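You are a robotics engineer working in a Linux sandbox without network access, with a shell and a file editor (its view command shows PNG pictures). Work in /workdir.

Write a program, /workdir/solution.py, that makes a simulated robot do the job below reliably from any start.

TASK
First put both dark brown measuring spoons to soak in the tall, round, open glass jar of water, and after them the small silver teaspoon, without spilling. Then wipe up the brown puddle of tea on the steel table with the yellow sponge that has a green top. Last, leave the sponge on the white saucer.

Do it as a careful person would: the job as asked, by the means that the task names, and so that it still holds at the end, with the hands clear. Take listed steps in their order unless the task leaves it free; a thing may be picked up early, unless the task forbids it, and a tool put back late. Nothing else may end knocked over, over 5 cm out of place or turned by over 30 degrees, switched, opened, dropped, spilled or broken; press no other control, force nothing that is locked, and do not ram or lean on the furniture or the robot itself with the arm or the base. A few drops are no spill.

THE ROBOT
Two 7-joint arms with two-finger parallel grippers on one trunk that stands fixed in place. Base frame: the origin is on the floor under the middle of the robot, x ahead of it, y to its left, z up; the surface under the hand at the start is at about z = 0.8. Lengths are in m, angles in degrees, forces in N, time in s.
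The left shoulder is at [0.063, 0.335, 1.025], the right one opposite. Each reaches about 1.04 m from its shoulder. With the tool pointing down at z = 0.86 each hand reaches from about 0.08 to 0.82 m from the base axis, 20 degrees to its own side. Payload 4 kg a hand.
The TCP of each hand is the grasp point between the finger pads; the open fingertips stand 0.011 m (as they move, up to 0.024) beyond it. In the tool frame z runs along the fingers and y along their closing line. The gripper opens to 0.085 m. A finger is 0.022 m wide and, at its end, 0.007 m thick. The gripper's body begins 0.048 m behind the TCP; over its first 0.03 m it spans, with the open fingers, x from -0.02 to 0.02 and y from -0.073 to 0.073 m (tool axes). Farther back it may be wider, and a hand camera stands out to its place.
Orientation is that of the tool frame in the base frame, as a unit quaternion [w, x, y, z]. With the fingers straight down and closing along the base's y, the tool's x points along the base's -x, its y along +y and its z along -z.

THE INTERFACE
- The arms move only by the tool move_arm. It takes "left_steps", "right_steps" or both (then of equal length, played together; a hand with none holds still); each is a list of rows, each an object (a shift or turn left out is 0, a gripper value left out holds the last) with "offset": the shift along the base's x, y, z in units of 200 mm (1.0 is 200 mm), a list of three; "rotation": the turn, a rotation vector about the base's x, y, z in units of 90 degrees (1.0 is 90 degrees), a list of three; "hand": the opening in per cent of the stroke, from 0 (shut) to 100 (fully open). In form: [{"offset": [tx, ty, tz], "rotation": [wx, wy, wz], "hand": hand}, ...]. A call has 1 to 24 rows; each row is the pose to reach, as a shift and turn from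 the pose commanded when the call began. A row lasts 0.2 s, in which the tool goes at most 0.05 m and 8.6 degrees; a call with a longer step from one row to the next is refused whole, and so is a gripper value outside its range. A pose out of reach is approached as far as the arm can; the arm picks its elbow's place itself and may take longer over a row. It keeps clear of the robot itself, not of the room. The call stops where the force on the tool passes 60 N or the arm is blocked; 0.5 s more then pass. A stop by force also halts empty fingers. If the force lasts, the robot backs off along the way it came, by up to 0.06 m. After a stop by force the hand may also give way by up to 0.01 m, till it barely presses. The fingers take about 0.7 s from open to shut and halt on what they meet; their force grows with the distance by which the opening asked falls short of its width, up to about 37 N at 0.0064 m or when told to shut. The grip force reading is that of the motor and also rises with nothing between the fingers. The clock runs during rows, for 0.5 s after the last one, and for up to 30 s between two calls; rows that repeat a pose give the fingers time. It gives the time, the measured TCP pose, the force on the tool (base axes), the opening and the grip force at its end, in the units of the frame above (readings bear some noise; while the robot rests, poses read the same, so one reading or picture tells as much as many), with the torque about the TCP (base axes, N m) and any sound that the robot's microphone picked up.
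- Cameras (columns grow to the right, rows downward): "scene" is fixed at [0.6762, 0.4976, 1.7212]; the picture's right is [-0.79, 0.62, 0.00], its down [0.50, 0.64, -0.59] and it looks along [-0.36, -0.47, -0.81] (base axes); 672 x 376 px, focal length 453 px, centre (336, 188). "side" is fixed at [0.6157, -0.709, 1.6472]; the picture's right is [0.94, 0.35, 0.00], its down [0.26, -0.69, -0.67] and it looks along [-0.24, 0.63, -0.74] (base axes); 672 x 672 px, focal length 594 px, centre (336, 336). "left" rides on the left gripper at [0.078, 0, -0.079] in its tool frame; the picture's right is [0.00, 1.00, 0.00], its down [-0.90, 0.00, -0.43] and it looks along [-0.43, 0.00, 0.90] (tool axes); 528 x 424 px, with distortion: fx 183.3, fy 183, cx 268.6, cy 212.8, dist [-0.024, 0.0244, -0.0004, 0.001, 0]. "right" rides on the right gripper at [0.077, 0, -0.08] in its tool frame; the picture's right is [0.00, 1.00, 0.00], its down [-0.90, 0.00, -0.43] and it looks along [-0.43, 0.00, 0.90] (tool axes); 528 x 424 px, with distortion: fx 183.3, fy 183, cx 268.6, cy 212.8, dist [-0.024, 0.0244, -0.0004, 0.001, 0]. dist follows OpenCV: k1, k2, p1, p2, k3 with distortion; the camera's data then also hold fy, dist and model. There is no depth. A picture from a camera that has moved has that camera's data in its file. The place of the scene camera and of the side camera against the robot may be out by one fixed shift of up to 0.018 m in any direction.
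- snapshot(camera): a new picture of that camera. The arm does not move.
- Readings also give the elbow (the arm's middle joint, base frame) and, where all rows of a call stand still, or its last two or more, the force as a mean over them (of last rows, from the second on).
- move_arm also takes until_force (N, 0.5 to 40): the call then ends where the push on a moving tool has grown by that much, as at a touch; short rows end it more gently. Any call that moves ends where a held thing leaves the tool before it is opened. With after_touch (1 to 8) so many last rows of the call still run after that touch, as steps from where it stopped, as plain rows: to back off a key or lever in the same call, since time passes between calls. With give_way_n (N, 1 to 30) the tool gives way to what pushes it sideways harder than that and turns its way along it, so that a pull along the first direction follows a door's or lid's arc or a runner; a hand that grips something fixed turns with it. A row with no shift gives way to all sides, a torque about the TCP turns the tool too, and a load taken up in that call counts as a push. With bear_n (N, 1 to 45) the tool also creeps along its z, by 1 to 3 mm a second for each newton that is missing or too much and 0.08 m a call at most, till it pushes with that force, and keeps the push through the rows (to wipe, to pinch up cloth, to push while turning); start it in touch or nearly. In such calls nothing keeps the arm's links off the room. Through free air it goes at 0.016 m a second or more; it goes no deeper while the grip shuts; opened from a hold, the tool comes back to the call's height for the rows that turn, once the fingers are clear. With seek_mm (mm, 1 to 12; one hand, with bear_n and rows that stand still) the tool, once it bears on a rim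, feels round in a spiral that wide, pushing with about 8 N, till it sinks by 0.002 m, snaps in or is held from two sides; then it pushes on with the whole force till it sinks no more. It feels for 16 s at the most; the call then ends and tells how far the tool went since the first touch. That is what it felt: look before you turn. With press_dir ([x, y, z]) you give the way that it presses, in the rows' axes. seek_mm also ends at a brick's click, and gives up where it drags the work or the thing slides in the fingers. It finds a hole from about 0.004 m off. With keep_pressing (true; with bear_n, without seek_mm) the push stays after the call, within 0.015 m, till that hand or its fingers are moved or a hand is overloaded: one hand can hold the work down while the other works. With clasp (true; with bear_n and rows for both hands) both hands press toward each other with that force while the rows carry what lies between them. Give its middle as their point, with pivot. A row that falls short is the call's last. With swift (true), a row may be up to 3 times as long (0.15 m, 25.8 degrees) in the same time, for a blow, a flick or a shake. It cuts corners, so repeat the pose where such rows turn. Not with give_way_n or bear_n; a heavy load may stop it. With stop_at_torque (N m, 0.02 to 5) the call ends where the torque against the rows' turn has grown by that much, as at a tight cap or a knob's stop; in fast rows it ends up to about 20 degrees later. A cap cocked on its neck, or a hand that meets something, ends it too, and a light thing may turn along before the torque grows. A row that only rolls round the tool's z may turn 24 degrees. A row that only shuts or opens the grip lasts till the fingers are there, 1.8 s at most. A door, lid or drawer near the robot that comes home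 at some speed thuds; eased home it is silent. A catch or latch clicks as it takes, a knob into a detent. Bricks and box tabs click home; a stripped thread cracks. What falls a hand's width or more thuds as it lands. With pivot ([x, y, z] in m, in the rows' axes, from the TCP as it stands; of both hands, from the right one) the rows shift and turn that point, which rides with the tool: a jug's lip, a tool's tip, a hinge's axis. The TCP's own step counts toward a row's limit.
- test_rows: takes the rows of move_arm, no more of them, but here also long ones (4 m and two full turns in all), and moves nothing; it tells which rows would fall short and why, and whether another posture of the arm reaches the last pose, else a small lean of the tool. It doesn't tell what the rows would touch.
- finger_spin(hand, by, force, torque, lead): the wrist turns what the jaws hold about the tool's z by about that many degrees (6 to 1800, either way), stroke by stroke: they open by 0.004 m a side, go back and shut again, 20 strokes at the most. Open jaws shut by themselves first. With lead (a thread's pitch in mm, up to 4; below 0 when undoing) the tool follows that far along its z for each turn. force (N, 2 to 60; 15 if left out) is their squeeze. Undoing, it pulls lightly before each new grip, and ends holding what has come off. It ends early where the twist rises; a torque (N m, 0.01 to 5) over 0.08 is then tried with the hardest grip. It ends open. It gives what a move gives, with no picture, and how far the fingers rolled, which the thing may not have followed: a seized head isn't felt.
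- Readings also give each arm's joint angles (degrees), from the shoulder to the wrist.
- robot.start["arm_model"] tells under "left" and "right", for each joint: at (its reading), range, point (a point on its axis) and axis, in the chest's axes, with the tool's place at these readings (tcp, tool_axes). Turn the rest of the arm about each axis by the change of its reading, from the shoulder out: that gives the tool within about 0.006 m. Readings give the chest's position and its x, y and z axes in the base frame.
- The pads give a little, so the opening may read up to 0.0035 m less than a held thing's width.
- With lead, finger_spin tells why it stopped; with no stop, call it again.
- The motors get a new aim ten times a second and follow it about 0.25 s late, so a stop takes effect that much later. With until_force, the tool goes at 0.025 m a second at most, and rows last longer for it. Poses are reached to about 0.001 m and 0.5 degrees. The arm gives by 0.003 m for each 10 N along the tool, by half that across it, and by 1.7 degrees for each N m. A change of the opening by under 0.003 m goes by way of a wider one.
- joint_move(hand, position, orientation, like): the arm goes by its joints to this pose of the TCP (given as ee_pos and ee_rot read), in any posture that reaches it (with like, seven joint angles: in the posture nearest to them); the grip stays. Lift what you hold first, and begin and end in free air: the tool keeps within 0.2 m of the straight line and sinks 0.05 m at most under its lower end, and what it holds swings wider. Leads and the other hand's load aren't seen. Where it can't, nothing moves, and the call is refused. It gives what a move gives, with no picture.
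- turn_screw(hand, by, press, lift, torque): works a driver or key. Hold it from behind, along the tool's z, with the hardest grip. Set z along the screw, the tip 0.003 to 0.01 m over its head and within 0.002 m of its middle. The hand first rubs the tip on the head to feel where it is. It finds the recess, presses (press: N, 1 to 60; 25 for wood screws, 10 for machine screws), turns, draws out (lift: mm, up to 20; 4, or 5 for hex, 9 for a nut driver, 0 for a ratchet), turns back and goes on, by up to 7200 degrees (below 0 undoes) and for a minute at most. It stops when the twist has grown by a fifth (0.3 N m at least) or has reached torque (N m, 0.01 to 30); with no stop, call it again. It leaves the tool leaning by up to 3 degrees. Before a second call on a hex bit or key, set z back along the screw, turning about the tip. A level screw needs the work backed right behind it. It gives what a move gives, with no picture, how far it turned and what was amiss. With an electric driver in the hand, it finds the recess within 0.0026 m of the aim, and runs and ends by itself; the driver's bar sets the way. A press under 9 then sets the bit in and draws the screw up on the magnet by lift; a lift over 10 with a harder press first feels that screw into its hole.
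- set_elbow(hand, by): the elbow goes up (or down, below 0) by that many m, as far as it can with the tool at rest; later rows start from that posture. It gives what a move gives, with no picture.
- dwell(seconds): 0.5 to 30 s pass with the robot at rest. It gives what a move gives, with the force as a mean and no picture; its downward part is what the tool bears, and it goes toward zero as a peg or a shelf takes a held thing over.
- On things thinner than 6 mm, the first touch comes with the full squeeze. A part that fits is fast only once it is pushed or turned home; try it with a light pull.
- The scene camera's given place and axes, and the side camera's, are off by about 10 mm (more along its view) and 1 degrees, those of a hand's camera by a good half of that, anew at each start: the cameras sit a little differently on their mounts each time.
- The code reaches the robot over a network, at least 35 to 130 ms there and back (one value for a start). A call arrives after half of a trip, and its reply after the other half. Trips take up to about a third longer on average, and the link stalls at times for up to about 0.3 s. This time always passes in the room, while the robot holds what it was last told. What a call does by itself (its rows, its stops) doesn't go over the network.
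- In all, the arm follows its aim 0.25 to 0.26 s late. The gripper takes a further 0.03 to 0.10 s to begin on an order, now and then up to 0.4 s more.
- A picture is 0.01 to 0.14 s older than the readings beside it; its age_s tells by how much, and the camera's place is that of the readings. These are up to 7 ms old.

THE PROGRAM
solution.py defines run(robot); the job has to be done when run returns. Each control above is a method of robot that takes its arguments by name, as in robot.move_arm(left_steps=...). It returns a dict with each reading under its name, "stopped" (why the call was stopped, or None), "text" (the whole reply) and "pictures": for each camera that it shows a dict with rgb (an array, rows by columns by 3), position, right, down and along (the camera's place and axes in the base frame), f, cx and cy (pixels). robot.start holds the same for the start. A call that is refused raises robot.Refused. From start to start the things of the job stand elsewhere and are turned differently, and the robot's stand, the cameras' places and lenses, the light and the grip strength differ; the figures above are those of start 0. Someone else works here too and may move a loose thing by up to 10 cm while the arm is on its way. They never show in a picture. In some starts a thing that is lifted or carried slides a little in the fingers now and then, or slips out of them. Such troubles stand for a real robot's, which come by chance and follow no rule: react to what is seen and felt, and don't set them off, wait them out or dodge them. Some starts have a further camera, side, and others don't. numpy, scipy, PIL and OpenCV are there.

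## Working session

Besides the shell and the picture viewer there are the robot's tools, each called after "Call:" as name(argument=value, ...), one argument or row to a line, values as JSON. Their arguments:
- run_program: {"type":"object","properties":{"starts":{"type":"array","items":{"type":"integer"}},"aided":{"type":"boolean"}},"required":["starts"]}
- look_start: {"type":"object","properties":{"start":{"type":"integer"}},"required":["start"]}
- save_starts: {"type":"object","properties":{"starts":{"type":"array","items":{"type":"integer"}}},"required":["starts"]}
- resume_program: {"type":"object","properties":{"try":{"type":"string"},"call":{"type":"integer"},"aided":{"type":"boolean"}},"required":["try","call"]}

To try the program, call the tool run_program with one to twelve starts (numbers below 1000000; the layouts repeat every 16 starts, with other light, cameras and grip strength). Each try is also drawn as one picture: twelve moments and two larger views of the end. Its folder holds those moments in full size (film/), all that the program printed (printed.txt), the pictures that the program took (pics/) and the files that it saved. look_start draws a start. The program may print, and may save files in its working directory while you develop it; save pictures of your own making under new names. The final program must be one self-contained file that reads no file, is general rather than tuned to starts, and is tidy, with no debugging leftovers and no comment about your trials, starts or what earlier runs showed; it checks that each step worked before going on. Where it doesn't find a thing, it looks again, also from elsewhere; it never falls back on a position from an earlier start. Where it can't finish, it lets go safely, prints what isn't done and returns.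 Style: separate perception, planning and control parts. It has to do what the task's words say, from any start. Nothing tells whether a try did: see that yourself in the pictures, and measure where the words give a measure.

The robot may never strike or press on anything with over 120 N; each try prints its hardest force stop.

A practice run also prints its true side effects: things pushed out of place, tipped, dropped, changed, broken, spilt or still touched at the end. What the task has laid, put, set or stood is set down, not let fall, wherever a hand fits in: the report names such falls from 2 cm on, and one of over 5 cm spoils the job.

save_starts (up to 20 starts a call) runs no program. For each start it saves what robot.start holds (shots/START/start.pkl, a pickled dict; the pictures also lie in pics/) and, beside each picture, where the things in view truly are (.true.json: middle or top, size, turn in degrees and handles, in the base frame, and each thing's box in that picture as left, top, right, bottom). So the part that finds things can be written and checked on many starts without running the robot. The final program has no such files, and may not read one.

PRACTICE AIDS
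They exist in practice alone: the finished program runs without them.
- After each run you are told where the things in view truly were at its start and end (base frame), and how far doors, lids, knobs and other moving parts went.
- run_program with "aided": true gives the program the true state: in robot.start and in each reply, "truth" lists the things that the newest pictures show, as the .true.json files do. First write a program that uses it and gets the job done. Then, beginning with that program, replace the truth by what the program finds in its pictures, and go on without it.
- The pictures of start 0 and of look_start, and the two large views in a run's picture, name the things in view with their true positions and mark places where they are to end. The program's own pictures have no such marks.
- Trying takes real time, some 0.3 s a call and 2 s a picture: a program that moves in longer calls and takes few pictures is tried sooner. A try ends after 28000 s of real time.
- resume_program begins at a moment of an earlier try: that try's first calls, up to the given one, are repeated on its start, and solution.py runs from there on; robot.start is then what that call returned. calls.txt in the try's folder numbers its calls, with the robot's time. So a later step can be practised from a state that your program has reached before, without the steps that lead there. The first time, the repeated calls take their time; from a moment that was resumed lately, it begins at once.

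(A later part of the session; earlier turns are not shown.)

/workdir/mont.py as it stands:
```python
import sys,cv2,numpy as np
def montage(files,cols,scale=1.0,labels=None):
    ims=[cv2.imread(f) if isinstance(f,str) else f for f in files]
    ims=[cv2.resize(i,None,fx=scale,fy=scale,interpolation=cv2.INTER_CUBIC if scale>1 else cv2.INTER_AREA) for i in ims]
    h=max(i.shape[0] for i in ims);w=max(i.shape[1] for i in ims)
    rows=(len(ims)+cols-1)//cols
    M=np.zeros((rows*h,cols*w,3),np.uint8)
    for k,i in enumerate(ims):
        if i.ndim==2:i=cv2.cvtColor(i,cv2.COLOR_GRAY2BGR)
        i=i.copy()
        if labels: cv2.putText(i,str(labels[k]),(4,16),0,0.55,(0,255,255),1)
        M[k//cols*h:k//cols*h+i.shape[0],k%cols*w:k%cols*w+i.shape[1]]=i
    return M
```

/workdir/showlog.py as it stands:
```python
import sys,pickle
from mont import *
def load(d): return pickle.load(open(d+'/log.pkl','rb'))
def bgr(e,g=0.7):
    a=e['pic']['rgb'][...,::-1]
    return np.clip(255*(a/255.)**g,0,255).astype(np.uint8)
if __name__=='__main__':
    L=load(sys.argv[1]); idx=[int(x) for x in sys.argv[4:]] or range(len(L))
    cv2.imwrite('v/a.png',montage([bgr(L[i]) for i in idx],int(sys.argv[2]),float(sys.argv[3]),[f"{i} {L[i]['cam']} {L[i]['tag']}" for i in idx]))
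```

```bash
cd /workdir; ls runs/005_start3 runs/008_start0; cat runs/005_start3/dbg.txt 2>/dev/null | cut -c1-230 | tail -50; tail -50 runs/005_start3/printed.txt | cut -c1-230
```

```text
runs/005_start3:
calls.txt
film
film.png
log.pkl
pics
printed.txt
solution.py

runs/008_start0:
calls.txt
dbg.txt
film
film.png
log.pkl
pics
printed.txt
solution.py
left err [-0.      0.0003 -0.0007] 0.29 [-29.5, 32.8, -10.2, 102.6, 7.5, 45.6, 123.4] [0.0, -0.8, 0.0] 0.0257 95.0
left err [-0.0003 -0.0006  0.0002] 0.41 [-29.5, 32.6, -10.3, 102.8, 7.6, 45.4, 123.7] [-0.2, -0.8, -0.5] 0.0257 98.4
left err [-0.0003  0.0009 -0.0003] 0.21 [-29.3, 34.7, -9.8, 104.0, 8.2, 41.9, 122.9] [-1.1, 0.2, -0.1] 0.0257 99.2
STOP stopped in row 8 (left hand): the force on the tool changed by as much as was asked; the commanded pose now lies on the row's line, as far along as the tool got
left err [ 0.0004 -0.0003  0.0089] 0.21 [-29.1, 35.2, -9.7, 104.2, 8.4, 41.2, 122.5] [-0.4, -0.6, 0.3] 0.0257 101.3
left err [-0.0001  0.      0.0001] 0.24 [-29.1, 35.1, -9.8, 104.2, 8.4, 41.2, 122.5] [-0.3, 0.3, -0.1] 0.0257 102.0
grip 0 0.0085 20.3 103.2
left err [ 0.      0.0005 -0.0005] 0.21 [-31.0, 26.3, -12.3, 97.2, 6.3, 57.0, 124.6] [1.5, 0.7, -1.7] 0.0085 104.3
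left err [-0.0003 -0.0009 -0.0001] 0.55 [-3.4, 8.6, -18.8, 78.6, 2.3, 93.5, 64.7] [0.7, -0.9, -0.8] 0.0085 106.9
STOP stopped in row 7 (left hand): the held thing left the tool; the commanded pose is now the measured one
left err [-0.0563  0.0002 -0.0091] 31.08 [-4.5, 19.6, -23.8, 63.1, 7.8, 98.7, 102.1] [0.1, -0.3, 0.4] 0.0001 108.7
left err [-0.0018 -0.0011  0.0008] 0.36 [-1.4, 24.1, -27.0, 129.0, 154.2, 65.4, 22.4] [-0.2, 0.4, -0.7] 0.0001 112.7
   T {'name': 'teaspoon', 'centre': [0.463, 0.151, 0.807], 'size': [0.14, 0.029, 0.014], 'yaw': -122.0, 'tilt': 13, 'foot_top_z': [0.797, 0.818], 'handles': [[0.473, 0.167, 0.807]]}
left err [ 0.0012  0.0005 -0.0003] 0.52 [3.4, 47.9, -22.1, 132.5, 161.4, 91.9, 15.7] [0.5, -0.3, 0.8] 0.0001 114.2
   T {'name': 'teaspoon', 'centre': [0.463, 0.151, 0.807], 'size': [0.14, 0.029, 0.014], 'yaw': -122.0, 'tilt': 13, 'foot_top_z': [0.797, 0.818], 'handles': [[0.473, 0.167, 0.807]]}
grip 30 0.0261 0.1 115.2
   T {'name': 'measuring spoon', 'centre': [0.712, 0.242, 0.892], 'size': [0.19, 0.039, 0.022], 'yaw': 165.0, 'tilt': 72, 'foot_top_z': [0.797, 0.987]}
   T {'name': 'measuring spoon', 'centre': [0.709, 0.226, 0.886], 'size': [0.19, 0.039, 0.022], 'yaw': -160.0, 'tilt': 62, 'foot_top_z': [0.796, 0.976]}
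   T {'name': 'teaspoon', 'centre': [0.463, 0.151, 0.807], 'size': [0.14, 0.029, 0.014], 'yaw': -122.0, 'tilt': 13, 'foot_top_z': [0.797, 0.818], 'handles': [[0.473, 0.167, 0.807]]}
left err [-0.0003  0.0012  0.0003] 0.0 [-1.3, 24.6, -27.0, 128.9, 153.9, 66.3, 22.1] [0.0, -0.5, 0.1] 0.0261 120.0
left err [-0.0109 -0.0003  0.0058] 10.16 [9.2, 60.9, -37.4, 2.4, 39.8, 107.7, 152.3] [-0.3, -1.4, 0.8] 0.0261 124.0
left err [-0.0003  0.0002  0.001 ] 0.5 [-59.2, -1.6, -43.5, 88.3, -0.7, 92.8, 165.5] [-0.5, 0.6, 0.4] 0.0261 128.3
right err [-0.0003 -0.0002 -0.0007] 0.29 [32.8, 35.8, -5.6, 88.8, 4.2, 55.6, 159.5] [-0.1, -0.2, -0.1] 0.0851 130.5
right err [0.0011 0.0003 0.0001] 0.54 [32.5, 36.0, -5.6, 88.2, 3.7, 56.2, 159.5] [1.0, 0.5, -0.1] 0.0851 134.0
right err [-0.0008 -0.0003  0.0003] 0.17 [33.2, 39.9, -4.7, 92.4, 4.1, 47.7, 159.5] [0.4, -0.5, -0.5] 0.0851 134.9
grip 55 0.05 7.3 136.8
right err [-0.0006 -0.0004 -0.002 ] 0.55 [32.1, 34.7, -6.4, 87.1, 4.1, 58.9, 159.4] [-0.8, 0.6, -0.2] 0.0486 137.9
   T {'name': 'sponge', 'centre': [0.466, -0.032, 0.882], 'corners': [[0.518, -0.047, 0.868], [0.498, 0.011, 0.869], [0.414, -0.017, 0.869], [0.435, -0.076, 0.869]], 'top_z': 0.898}
right err [ 0.0006 -0.0006 -0.0002] 0.49 [30.7, 37.9, 23.3, 82.7, -15.5, 62.5, 85.7] [0.3, -0.6, 0.2] 0.0486 141.3
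right err [0.0002 0.0002 0.0008] 0.14 [29.4, 42.4, 21.1, 86.2, -17.1, 54.8, 86.6] [0.3, 0.1, 1.0] 0.0486 142.4
STOP stopped in row 9 (right hand): the force on the tool changed by as much as was asked; the commanded pose now lies on the row's line, as far along as the tool got
right err [0.0006 0.0004 0.0106] 0.2 [29.7, 43.4, 21.5, 86.7, -18.1, 53.5, 87.2] [-0.3, -0.4, 2.1] 0.0486 144.7
right err [-0.0015  0.001  -0.0031] 0.47 [24.2, 52.2, 20.0, 67.5, -18.1, 63.3, 86.8] [-1.3, 0.8, 5.5] 0.0489 146.9
right err [ 0.0005 -0.0003 -0.0001] 0.16 [18.9, 64.2, 19.4, 40.1, -17.6, 77.7, 83.7] [-3.5, 0.1, 6.1] 0.0489 149.2
   T {'name': 'sponge', 'centre': [0.723, -0.175, 0.816], 'corners': [[0.754, -0.219, 0.829], [0.754, -0.131, 0.828], [0.693, -0.13, 0.804], [0.693, -0.219, 0.804]], 'top_z': 0.832}
right err [ 0.0005 -0.0017 -0.003 ] 0.11 [17.0, 61.1, 18.7, 28.5, -16.4, 91.6, 81.8] [0.6, 0.7, 0.3] 0.0489 151.0
right err [-0.0003  0.0019 -0.    ] 0.3 [15.0, 42.7, 20.5, 62.8, -14.3, 76.7, 93.8] [0.8, -0.3, -0.2] 0.0489 152.4
right err [-0.0001  0.0002 -0.0001] 0.38 [29.9, 22.5, 20.1, 109.2, -9.6, 49.7, 85.0] [0.1, -0.5, 1.3] 0.0489 154.3
right err [ 0.0001 -0.0018 -0.0011] 0.18 [28.6, 28.0, 19.2, 112.9, -13.2, 41.3, 88.6] [0.3, 0.2, 0.8] 0.0489 155.3
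STOP stopped in row 8 (right hand): the force on the tool changed by as much as was asked; the commanded pose now lies on the row's line, as far along as the tool got
right err [ 0.0009 -0.0002  0.0184] 0.27 [28.3, 29.2, 18.5, 113.2, -13.7, 39.7, 88.8] [0.2, -0.3, 1.6] 0.0486 157.5
grip 100 0.0853 0.1 158.7
right err [-0.0003  0.      0.0017] 0.3 [30.4, 18.0, 20.4, 104.4, -7.3, 58.7, 82.7] [0.7, -0.1, 0.1] 0.0853 159.8
   T {'name': 'measuring spoon', 'centre': [0.712, 0.242, 0.892], 'size': [0.19, 0.039, 0.022], 'yaw': 165.0, 'tilt': 72, 'foot_top_z': [0.797, 0.987]}
   T {'name': 'glass storage jar', 'centre': [0.7, 0.228, 0.882], 'size': [0.1, 0.1, 0.164], 'yaw': 51.0, 'tilt': 0, 'foot_top_z': [0.8, 0.964]}
   T {'name': 'measuring spoon', 'centre': [0.709, 0.226, 0.886], 'size': [0.19, 0.039, 0.022], 'yaw': -160.0, 'tilt': 62, 'foot_top_z': [0.796, 0.976]}
   T {'name': 'teaspoon', 'centre': [0.463, 0.151, 0.807], 'size': [0.14, 0.029, 0.014], 'yaw': -122.0, 'tilt': 13, 'foot_top_z': [0.797, 0.818], 'handles': [[0.473, 0.167, 0.807]]}
   T {'name': 'sponge', 'centre': [0.444, -0.229, 0.827], 'corners': [[0.474, -0.275, 0.815], [0.475, -0.185, 0.814], [0.415, -0.184, 0.814], [0.414, -0.274, 0.815]], 'top_z': 0.843}
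   T {'name': 'saucer', 'centre': [0.444, -0.228, 0.81], 'size': [0.15, 0.148, 0.02], 'yaw': 109.0, 'tilt': 0, 'foot_top_z': [0.8, 0.82]}
   T {'name': 'soaking tub', 'centre': [0.457, 0.655, 0.847], 'size': [0.183, 0.272, 0.094], 'yaw': -89.0, 'tilt': 0, 'foot_top_z': [0.8, 0.894]}
```

```bash
cd /workdir; python showlog.py runs/005_start3 4 0.62; python - <<'E'
from showlog import load
L=load('runs/005_start3')
for i,e in enumerate(L): print(i,e['cam'],e['tag'],e['read'].get('right_ee_pos'),e['read'].get('right_opening'))
E
```

```text
0 side  [0.3661, -0.0866, 1.155] 0.0851
1 side  [0.3661, -0.0865, 1.155] 0.0851
2 side  [0.366, -0.0865, 1.155] 0.0851
3 side  [0.3661, -0.0866, 1.155] 0.0851
4 side  [0.3659, -0.0866, 1.155] 0.0851
5 side  [0.366, -0.0866, 1.155] 0.0851
6 side  [0.3661, -0.0865, 1.155] 0.0851
7 side  [0.3661, -0.0865, 1.155] 0.0851
8 side  [0.3661, -0.0866, 1.155] 0.0851
9 left  [0.3661, -0.0865, 1.1549] 0.0851
10 side  [0.366, -0.0865, 1.155] 0.0851
11 side  [0.3661, -0.0866, 1.155] 0.0851
12 side  [0.3661, -0.0866, 1.155] 0.0851
13 side  [0.3661, -0.0866, 1.1551] 0.0851
14 side  [0.3661, -0.0865, 1.155] 0.0851
15 side  [0.3661, -0.0866, 1.155] 0.0851
16 side  [0.366, -0.0866, 1.155] 0.0851
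17 side  [0.3661, -0.0866, 1.155] 0.0851
18 side  [0.3661, -0.0865, 1.1549] 0.0851
19 left  [0.3661, -0.0867, 1.155] 0.0851
20 side  [0.3659, -0.0865, 1.155] 0.0851
21 side  [0.3661, -0.0866, 1.155] 0.0851
22 side  [0.366, -0.0866, 1.1551] 0.0851
23 side  [0.366, -0.0866, 1.1551] 0.0851
24 side  [0.3661, -0.0865, 1.155] 0.0851
25 left  [0.366, -0.0866, 1.155] 0.0851
26 side  [0.3661, -0.0866, 1.1549] 0.0851
27 right  [0.4655, -0.0322, 0.8803] 0.0851
28 side  [0.4655, -0.0322, 0.8803] 0.0851
29 right  [0.4653, -0.0317, 0.8295] 0.05
30 side  [0.4653, -0.0317, 0.8295] 0.05
31 side  [0.4654, -0.0324, 0.898] 0.0486
32 right  [0.5656, -0.1756, 0.8998] 0.0486
33 side  [0.5656, -0.1746, 0.8306] 0.0486
34 side  [0.6441, -0.1736, 0.8275] 0.0489
35 right  [0.6441, -0.1736, 0.8275] 0.0489
36 side  [0.7246, -0.1739, 0.8274] 0.0489
37 right  [0.7246, -0.1739, 0.8274] 0.0489
38 side  [0.7251, -0.1756, 0.9244] 0.0489
39 right  [0.6447, -0.2731, 0.95] 0.0489
40 side  [0.6447, -0.2731, 0.95] 0.0489
41 right  [0.4439, -0.2278, 0.8999] 0.0489
42 right  [0.4437, -0.228, 0.9517] 0.0853
43 side  [0.4437, -0.228, 0.9517] 0.0853
```

View /workdir/v/a.png

```text
read_image /workdir/v/a.png failed: ret.returncode=1, ret.stderr=b'convert: the picture is 1668x4587 pixels; each side may be at most 4096\n'
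```

```bash
cd /workdir; python showlog.py runs/005_start3 3 1.0 27 29 32 35 37 39 40 41 42; cp v/a.png v/b.png; sed -n 1,200p runs/008_start0/dbg.txt | cut -c1-200 | head -60
```

```text
     3.0 r 11 [] p[0.3598, -0.4011, 1.1204] q[10, -1, 23, 94, 1, 87, 123] F[-0.3, -0.1, -1.0] w0.0852 g0.1  
look jar [  0.609   0.18    1.08  180.      0.      0.   ]
     6.5 l 14 [] p[0.4727, 0.1723, 1.1546] q[28, 18, 12, 65, -4, 97, 72] F[-0.4, -0.2, 0.6] w0.0852 g0.0  
     9.9 l 14 [] p[0.6094, 0.1804, 1.0792] q[27, 39, 30, 48, -18, 97, -6] F[0.0, -0.2, -0.5] w0.0852 g0.0  
look spoon [  0.316   0.199   0.96  180.      0.      0.   ]
    12.6 l 10 [] p[0.3157, 0.1999, 0.9604] q[52, 3, 27, 121, -2, 56, -24] F[-0.5, 0.2, -1.0] w0.0383 g0.1  
grasp Grasp(pose=array([  0.291 ,   0.199 ,   0.8223, 180.    ,   0.    ,   0.    ]), opening=0.038)
    14.3 l 5 [] p[0.2915, 0.1997, 0.8625] q[52, 13, 27, 135, -11, 34, -16] F[0.9, -0.2, -0.4] w0.0383 g0.0  
    16.9 l 10 ['until_force'] p[0.2907, 0.1982, 0.8268] q[47, 20, 23, 137, -18, 26, -10] F[-0.2, 0.3, -0.7] w0.0383 g0.0  
    19.0 l 13 ['until_force'] p[0.2911, 0.1988, 0.8226] q[47, 20, 22, 138, -18, 25, -9] F[0.8, 0.0, 0.4] w0.0383 g0.4 stopped in row 8 (left hand): the force on the tool changed by as much 
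touch True [ 0.0001 -0.0002  0.0003  0.1148  0.2293  0.1144]
    20.2 l 3 [] p[0.2905, 0.1981, 0.8237] q[47, 20, 22, 138, -18, 25, -10] F[0.0, 0.0, -0.2] w0.0383 g0.1  
lifted [-0.0005 -0.0009  0.0014  0.1148  0.2293  0.1144]
    21.4 l 1 [] p[0.2905, 0.198, 0.8242] q[47, 20, 22, 138, -18, 25, -10] F[1.3, -0.8, 1.1] w0.0204 g36.5  
    23.2 l 6 [] p[0.2901, 0.1989, 0.8745] q[53, 11, 27, 134, -9, 37, -19] F[-0.6, 1.2, 0.2] w0.0204 g36.3  
inhand [0.082  0.     0.0212] 6 [180.1148   0.2293   0.1144]
dip Dip(near=array([  0.6417,   0.244 ,   1.1972, 305.    ,  87.0265,  -3.    ]), over=array([  0.6876,   0.1785,   1.1972, 305.    ,  87.0265,  -3.    ]), inside=array([  0.6876,   0.1785,   1.0712, 
    28.0 l 19 [] p[0.2899, 0.1985, 0.8804] q[74, 13, 53, 134, -16, 40, -126] F[-0.1, -0.2, -0.3] w0.0204 g36.8  
    32.4 l 19 [] p[0.6413, 0.2449, 1.1973] q[10, 32, 49, 101, -108, 101, -60] F[0.1, -0.3, -1.5] w0.0204 g36.3  
    34.4 l 7 [] p[0.6872, 0.1784, 1.1968] q[17, 34, 47, 97, -114, 92, -64] F[0.1, -0.3, -0.5] w0.0204 g36.9  
look watch [ 0.5666  0.0194  1.1844  0.     38.      0.    ]
    37.8 r 14 [] p[0.5658, 0.0198, 1.1829] q[45, 22, -6, 65, 33, 69, 125] F[-0.4, -0.2, -0.1] w0.0852 g0.0  
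inhand [ 0.0819 -0.0001  0.0206] 80 [304.9535  86.7836  -2.773 ]
    41.7 l 16 ['until_force'] p[0.687, 0.1778, 1.1277] q[16, 41, 46, 102, -117, 96, -55] F[-0.7, -0.3, -0.4] w0.0204 g37.2  
    45.5 l 16 ['until_force'] p[0.6857, 0.176, 1.058] q[14, 49, 42, 105, -121, 100, -46] F[0.1, 0.8, 0.2] w0.0204 g36.5  
    49.3 l 16 ['until_force'] p[0.6828, 0.1634, 0.9895] q[12, 55, 36, 106, -123, 100, -37] F[0.3, -0.6, -0.2] w0.0204 g36.5  
dip hit False [-0.0011 -0.      0.0008 -0.0465 -0.2429  0.227 ]
inhand [0.0825 0.0003 0.0208] 80 [304.9535  86.7836  -2.773 ]
down 11 [('measu', [0.689, 0.148, 0.906], 141.0, 80), ('glass', [0.686, 0.18, 0.882], -151.0, 0), ('measu', [0.369, 0.128, 0.803], 0.0, 6), ('teasp', [0.321, 0.294, 0.807], 62.0, 0)]
    50.4 l 1 [] p[0.6828, 0.1634, 0.9897] q[12, 55, 36, 106, -123, 100, -37] F[-0.2, -0.3, 0.8] w0.0296 g0.2  
released 12 [('measu', [0.699, 0.149, 0.894], 160.0, 77), ('glass', [0.686, 0.18, 0.882], -151.0, 0), ('measu', [0.369, 0.128, 0.803], 0.0, 6), ('teasp', [0.321, 0.294, 0.807], 62.0, 0)]
    52.9 l 9 [] p[0.6312, 0.2373, 1.0792] q[1, 41, 35, 111, -108, 101, -40] F[-0.3, 0.0, 0.0] w0.0296 g0.0  
left it 13 [('measu', [0.686, 0.177, 0.894], -159.0, 117), ('glass', [0.686, 0.18, 0.882], -151.0, 0), ('measu', [0.369, 0.128, 0.803], 0.0, 6), ('teasp', [0.321, 0.294, 0.807], 62.0, 0)]
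    56.5 r 14 [] p[0.36, -0.401, 1.1197] q[7, -1, 20, 94, 0, 87, 123] F[0.2, 0.2, 0.7] w0.0852 g0.1  
look jar [  0.609   0.18    1.08  180.      0.      0.   ]
    60.3 l 16 [] p[0.6186, 0.2037, 1.0805] q[32, 43, 54, 46, -35, 102, -101] F[-0.1, -0.5, 1.1] w0.0296 g0.0  
    64.2 l 16 [] p[0.6084, 0.1789, 1.0812] q[29, 39, 35, 48, -21, 98, -4] F[0.5, 1.3, -1.1] w0.0296 g0.1  
look spoon [  0.313   0.128   0.96  180.      0.      0.   ]
    67.1 l 11 [] p[0.3118, 0.1275, 0.9612] q[67, 8, 32, 116, -5, 57, -32] F[0.6, -0.2, 0.1] w0.0383 g0.1  
grasp Grasp(pose=array([  0.288 ,   0.128 ,   0.8223, 180.    ,   0.    ,   0.    ]), opening=0.038)
    68.8 l 5 [] p[0.2877, 0.1284, 0.8627] q[66, 18, 30, 128, -14, 37, -25] F[-0.1, 0.0, -0.1] w0.0383 g0.1  
    71.3 l 10 ['until_force'] p[0.2877, 0.1278, 0.8276] q[62, 23, 26, 131, -20, 30, -20] F[-0.2, 0.8, -0.5] w0.0383 g0.0  
    73.9 l 13 ['until_force'] p[0.2885, 0.1273, 0.8226] q[61, 24, 26, 131, -21, 29, -20] F[0.7, 0.5, 0.4] w0.0383 g0.0 stopped in row 10 (left hand): the force on the tool changed by as muc 
touch True [ 0.0005 -0.0007  0.0003  0.0002 -0.1146 -0.2292]
    75.1 l 3 [] p[0.2881, 0.1277, 0.824] q[62, 24, 26, 131, -20, 29, -20] F[-0.8, 0.1, 0.2] w0.0383 g0.0  
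lifted [ 0.0001 -0.0003  0.0017 -0.1144 -0.1144 -0.2293]
    76.3 l 1 [] p[0.2886, 0.1279, 0.8242] q[62, 24, 26, 131, -20, 29, -20] F[0.8, 0.3, 0.8] w0.0203 g37.2  
    78.2 l 6 [] p[0.288, 0.1283, 0.8735] q[66, 16, 30, 128, -13, 39, -27] F[0.4, 0.3, 0.3] w0.0203 g36.8  
inhand [0.0809 0.0004 0.0208] 6 [180.0005  -0.2292  -0.2292]
dip Dip(near=array([  0.6306,   0.2347,   1.1972, 315.    ,  87.0265,   3.    ]), over=array([  0.6872,   0.1782,   1.1972, 315.    ,  87.0265,   3.    ]), inside=array([  0.6872,   0.1782,   1.0712, 
    81.8 l 14 [] p[0.4594, 0.1801, 1.0356] q[20, 31, 40, 89, -50, 100, -38] F[-0.1, -0.3, -0.4] w0.0203 g36.9  
    85.2 l 14 [] p[0.6301, 0.234, 1.1973] q[12, 22, 42, 114, -110, 84, -48] F[-0.5, 0.1, -0.1] w0.0203 g37.4  
    87.2 l 7 [] p[0.6873, 0.1778, 1.1974] q[18, 26, 38, 106, -117, 75, -50] F[0.2, 0.3, 0.1] w0.0203 g37.0  
look watch [  0.488   -0.0294   1.0896 -90.     -38.       0.    ]
    90.3 r 12 [] p[0.4877, -0.0303, 1.0892] q[20, 20, 8, 87, -43, 71, 91] F[-0.1, 0.0, 0.7] w0.0852 g0.0  
inhand [ 0.0805 -0.0001  0.0208] 81 [314.9946  87.0129   2.9744]
    94.5 l 17 ['until_force'] p[0.6865, 0.1786, 1.127] q[16, 34, 37, 111, -122, 82, -41] F[-0.1, 0.9, -1.1] w0.0203 g36.4  
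    97.5 l 17 ['until_force'] p[0.6867, 0.1795, 1.0832] q[15, 40, 36, 113, -125, 87, -36] F[0.5, -0.8, -0.9] w0.02 g36.7 stopped in row 12 (left hand): the force on the tool changed by as muc 
dip hit True [-0.016   0.0003  0.0945  0.0667 -0.0435  0.052 ]
inhand [ 0.068  -0.001   0.0254] 83 [315.0667  86.983    3.052 ]
```

View /workdir/v/b.png

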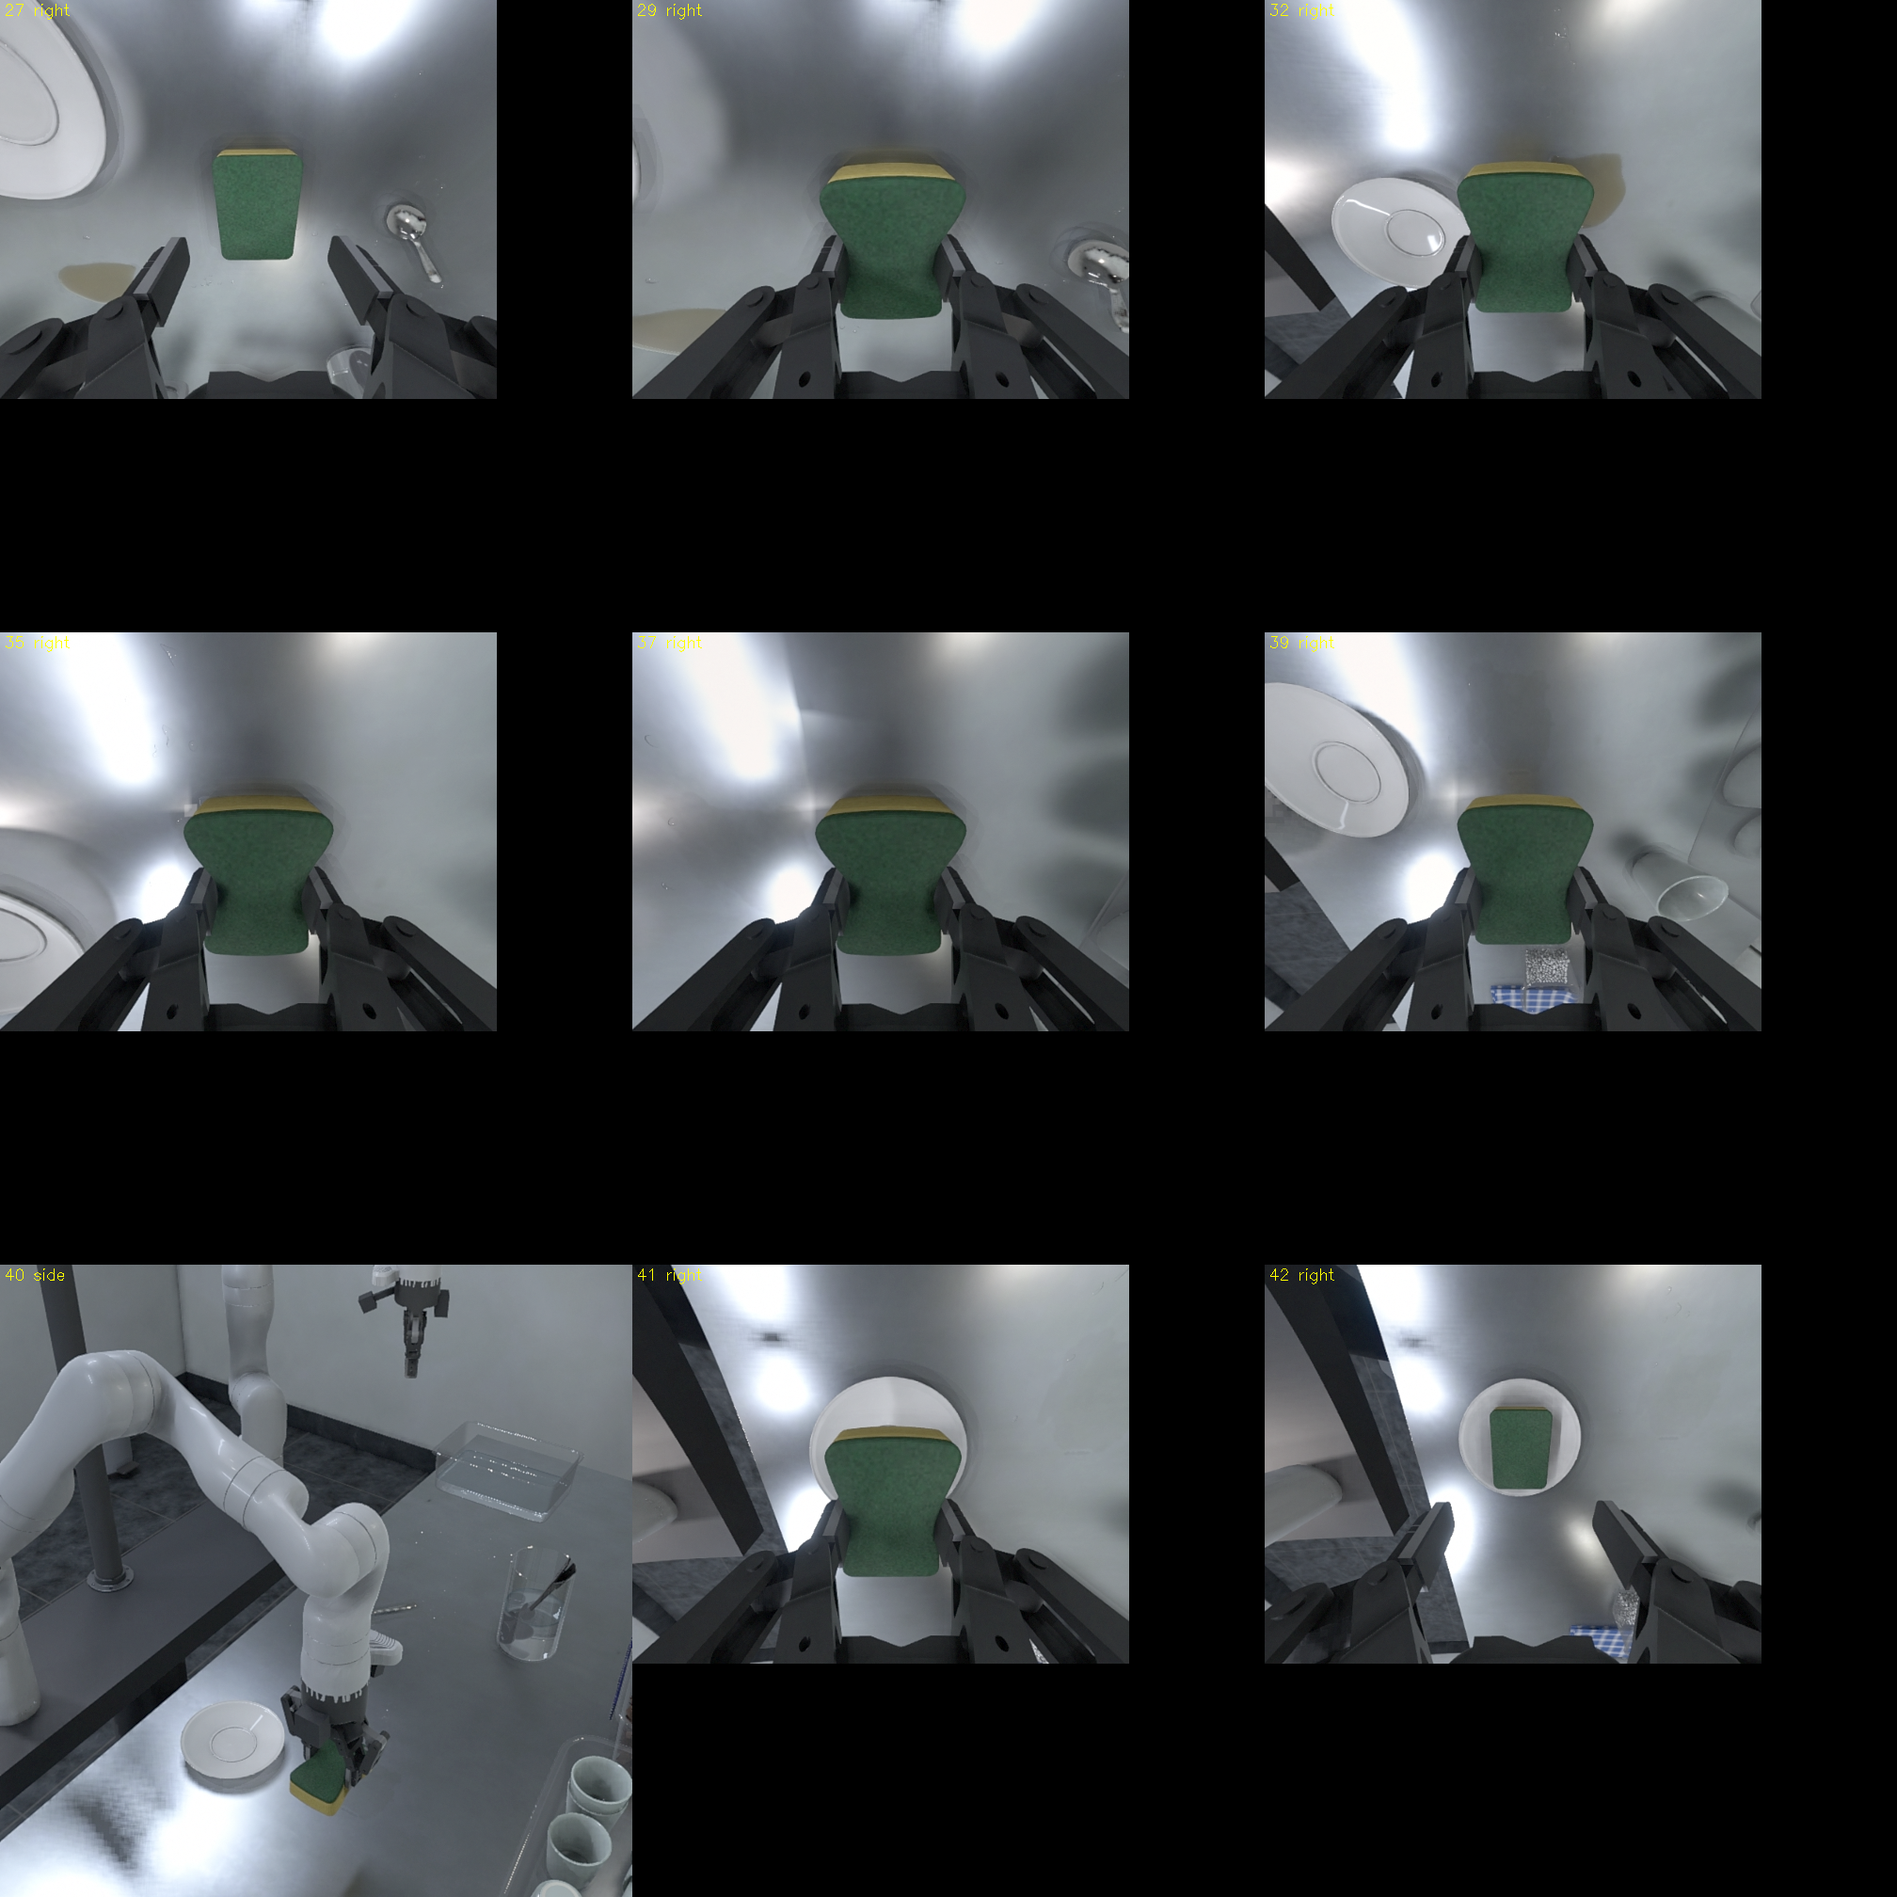

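```bash
cd /workdir; df -h . | tail -1; du -sh runs; ls runs/008_start0/pics | head -20; head -12 runs/008_start0/calls.txt | cut -c1-200; cat runs/008_start0/pics/$(ls runs/008_start0/pics | grep -m1 'left.json'); python - <<'E'
from showlog import load
import cv2,glob,numpy as np
L=load('runs/008_start0'); e=L[4]; print(e['tag'],{k:v for k,v in e['pic'].items() if k!='rgb'})
for f in sorted(glob.glob('runs/008_start0/pics/*left.png'))[:4]: print(f,np.abs(cv2.imread(f)[...,::-1].astype(int)-e['pic']['rgb']).max())
E
```

```text
/dev/vda        252G  2.2G   79G   3% /
651M	runs
000_left.json
000_left.png
000_right.json
000_right.png
000_scene.json
000_scene.png
000_side.json
000_side.png
005_left.json
005_left.png
008_left.json
008_left.png
013_left.json
013_left.png
017_left.json
017_left.png
024_right.json
024_right.png
025_left.json
025_left.png
1 3.0 s move_arm
2 6.5 s move_arm
3 9.9 s move_arm
4 9.9 s snapshot
5 12.6 s move_arm
6 12.6 s snapshot
7 14.3 s move_arm
8 16.9 s move_arm
9 19.0 s move_arm
10 19.0 s snapshot
11 20.2 s move_arm
12 21.4 s move_arm
{"position": [0.2605, 0.1653, 1.3086], "right": [0.0011, 1.0, 0.0005], "down": [0.9029, -0.0012, 0.4298], "along": [0.4298, -0.0, -0.9029], "f": 183.3, "cx": 268.6, "cy": 212.8, "fy": 183.0, "dist": [-0.024, 0.0244, -0.0004, 0.001, 0], "model": "radial", "age_s": 0.041}jar {'position': array([0.6888, 0.1809, 1.1584]), 'right': array([ 0.0022, -1.    ,  0.0013]), 'down': array([-0.902 , -0.0015,  0.4315]), 'along': array([-0.4315, -0.0022, -0.902 ]), 'f': 183.3, 'cx': 268.6, 'cy': 212.8, 'fy': 183.0, 'dist': array([-0.024 ,  0.0244, -0.0004,  0.001 ,  0.    ]), 'model': 'radial', 'age_s': 0.027}
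runs/008_start0/pics/000_left.png 225
runs/008_start0/pics/005_left.png 0
runs/008_start0/pics/008_left.png 242
runs/008_start0/pics/013_left.png 242
```

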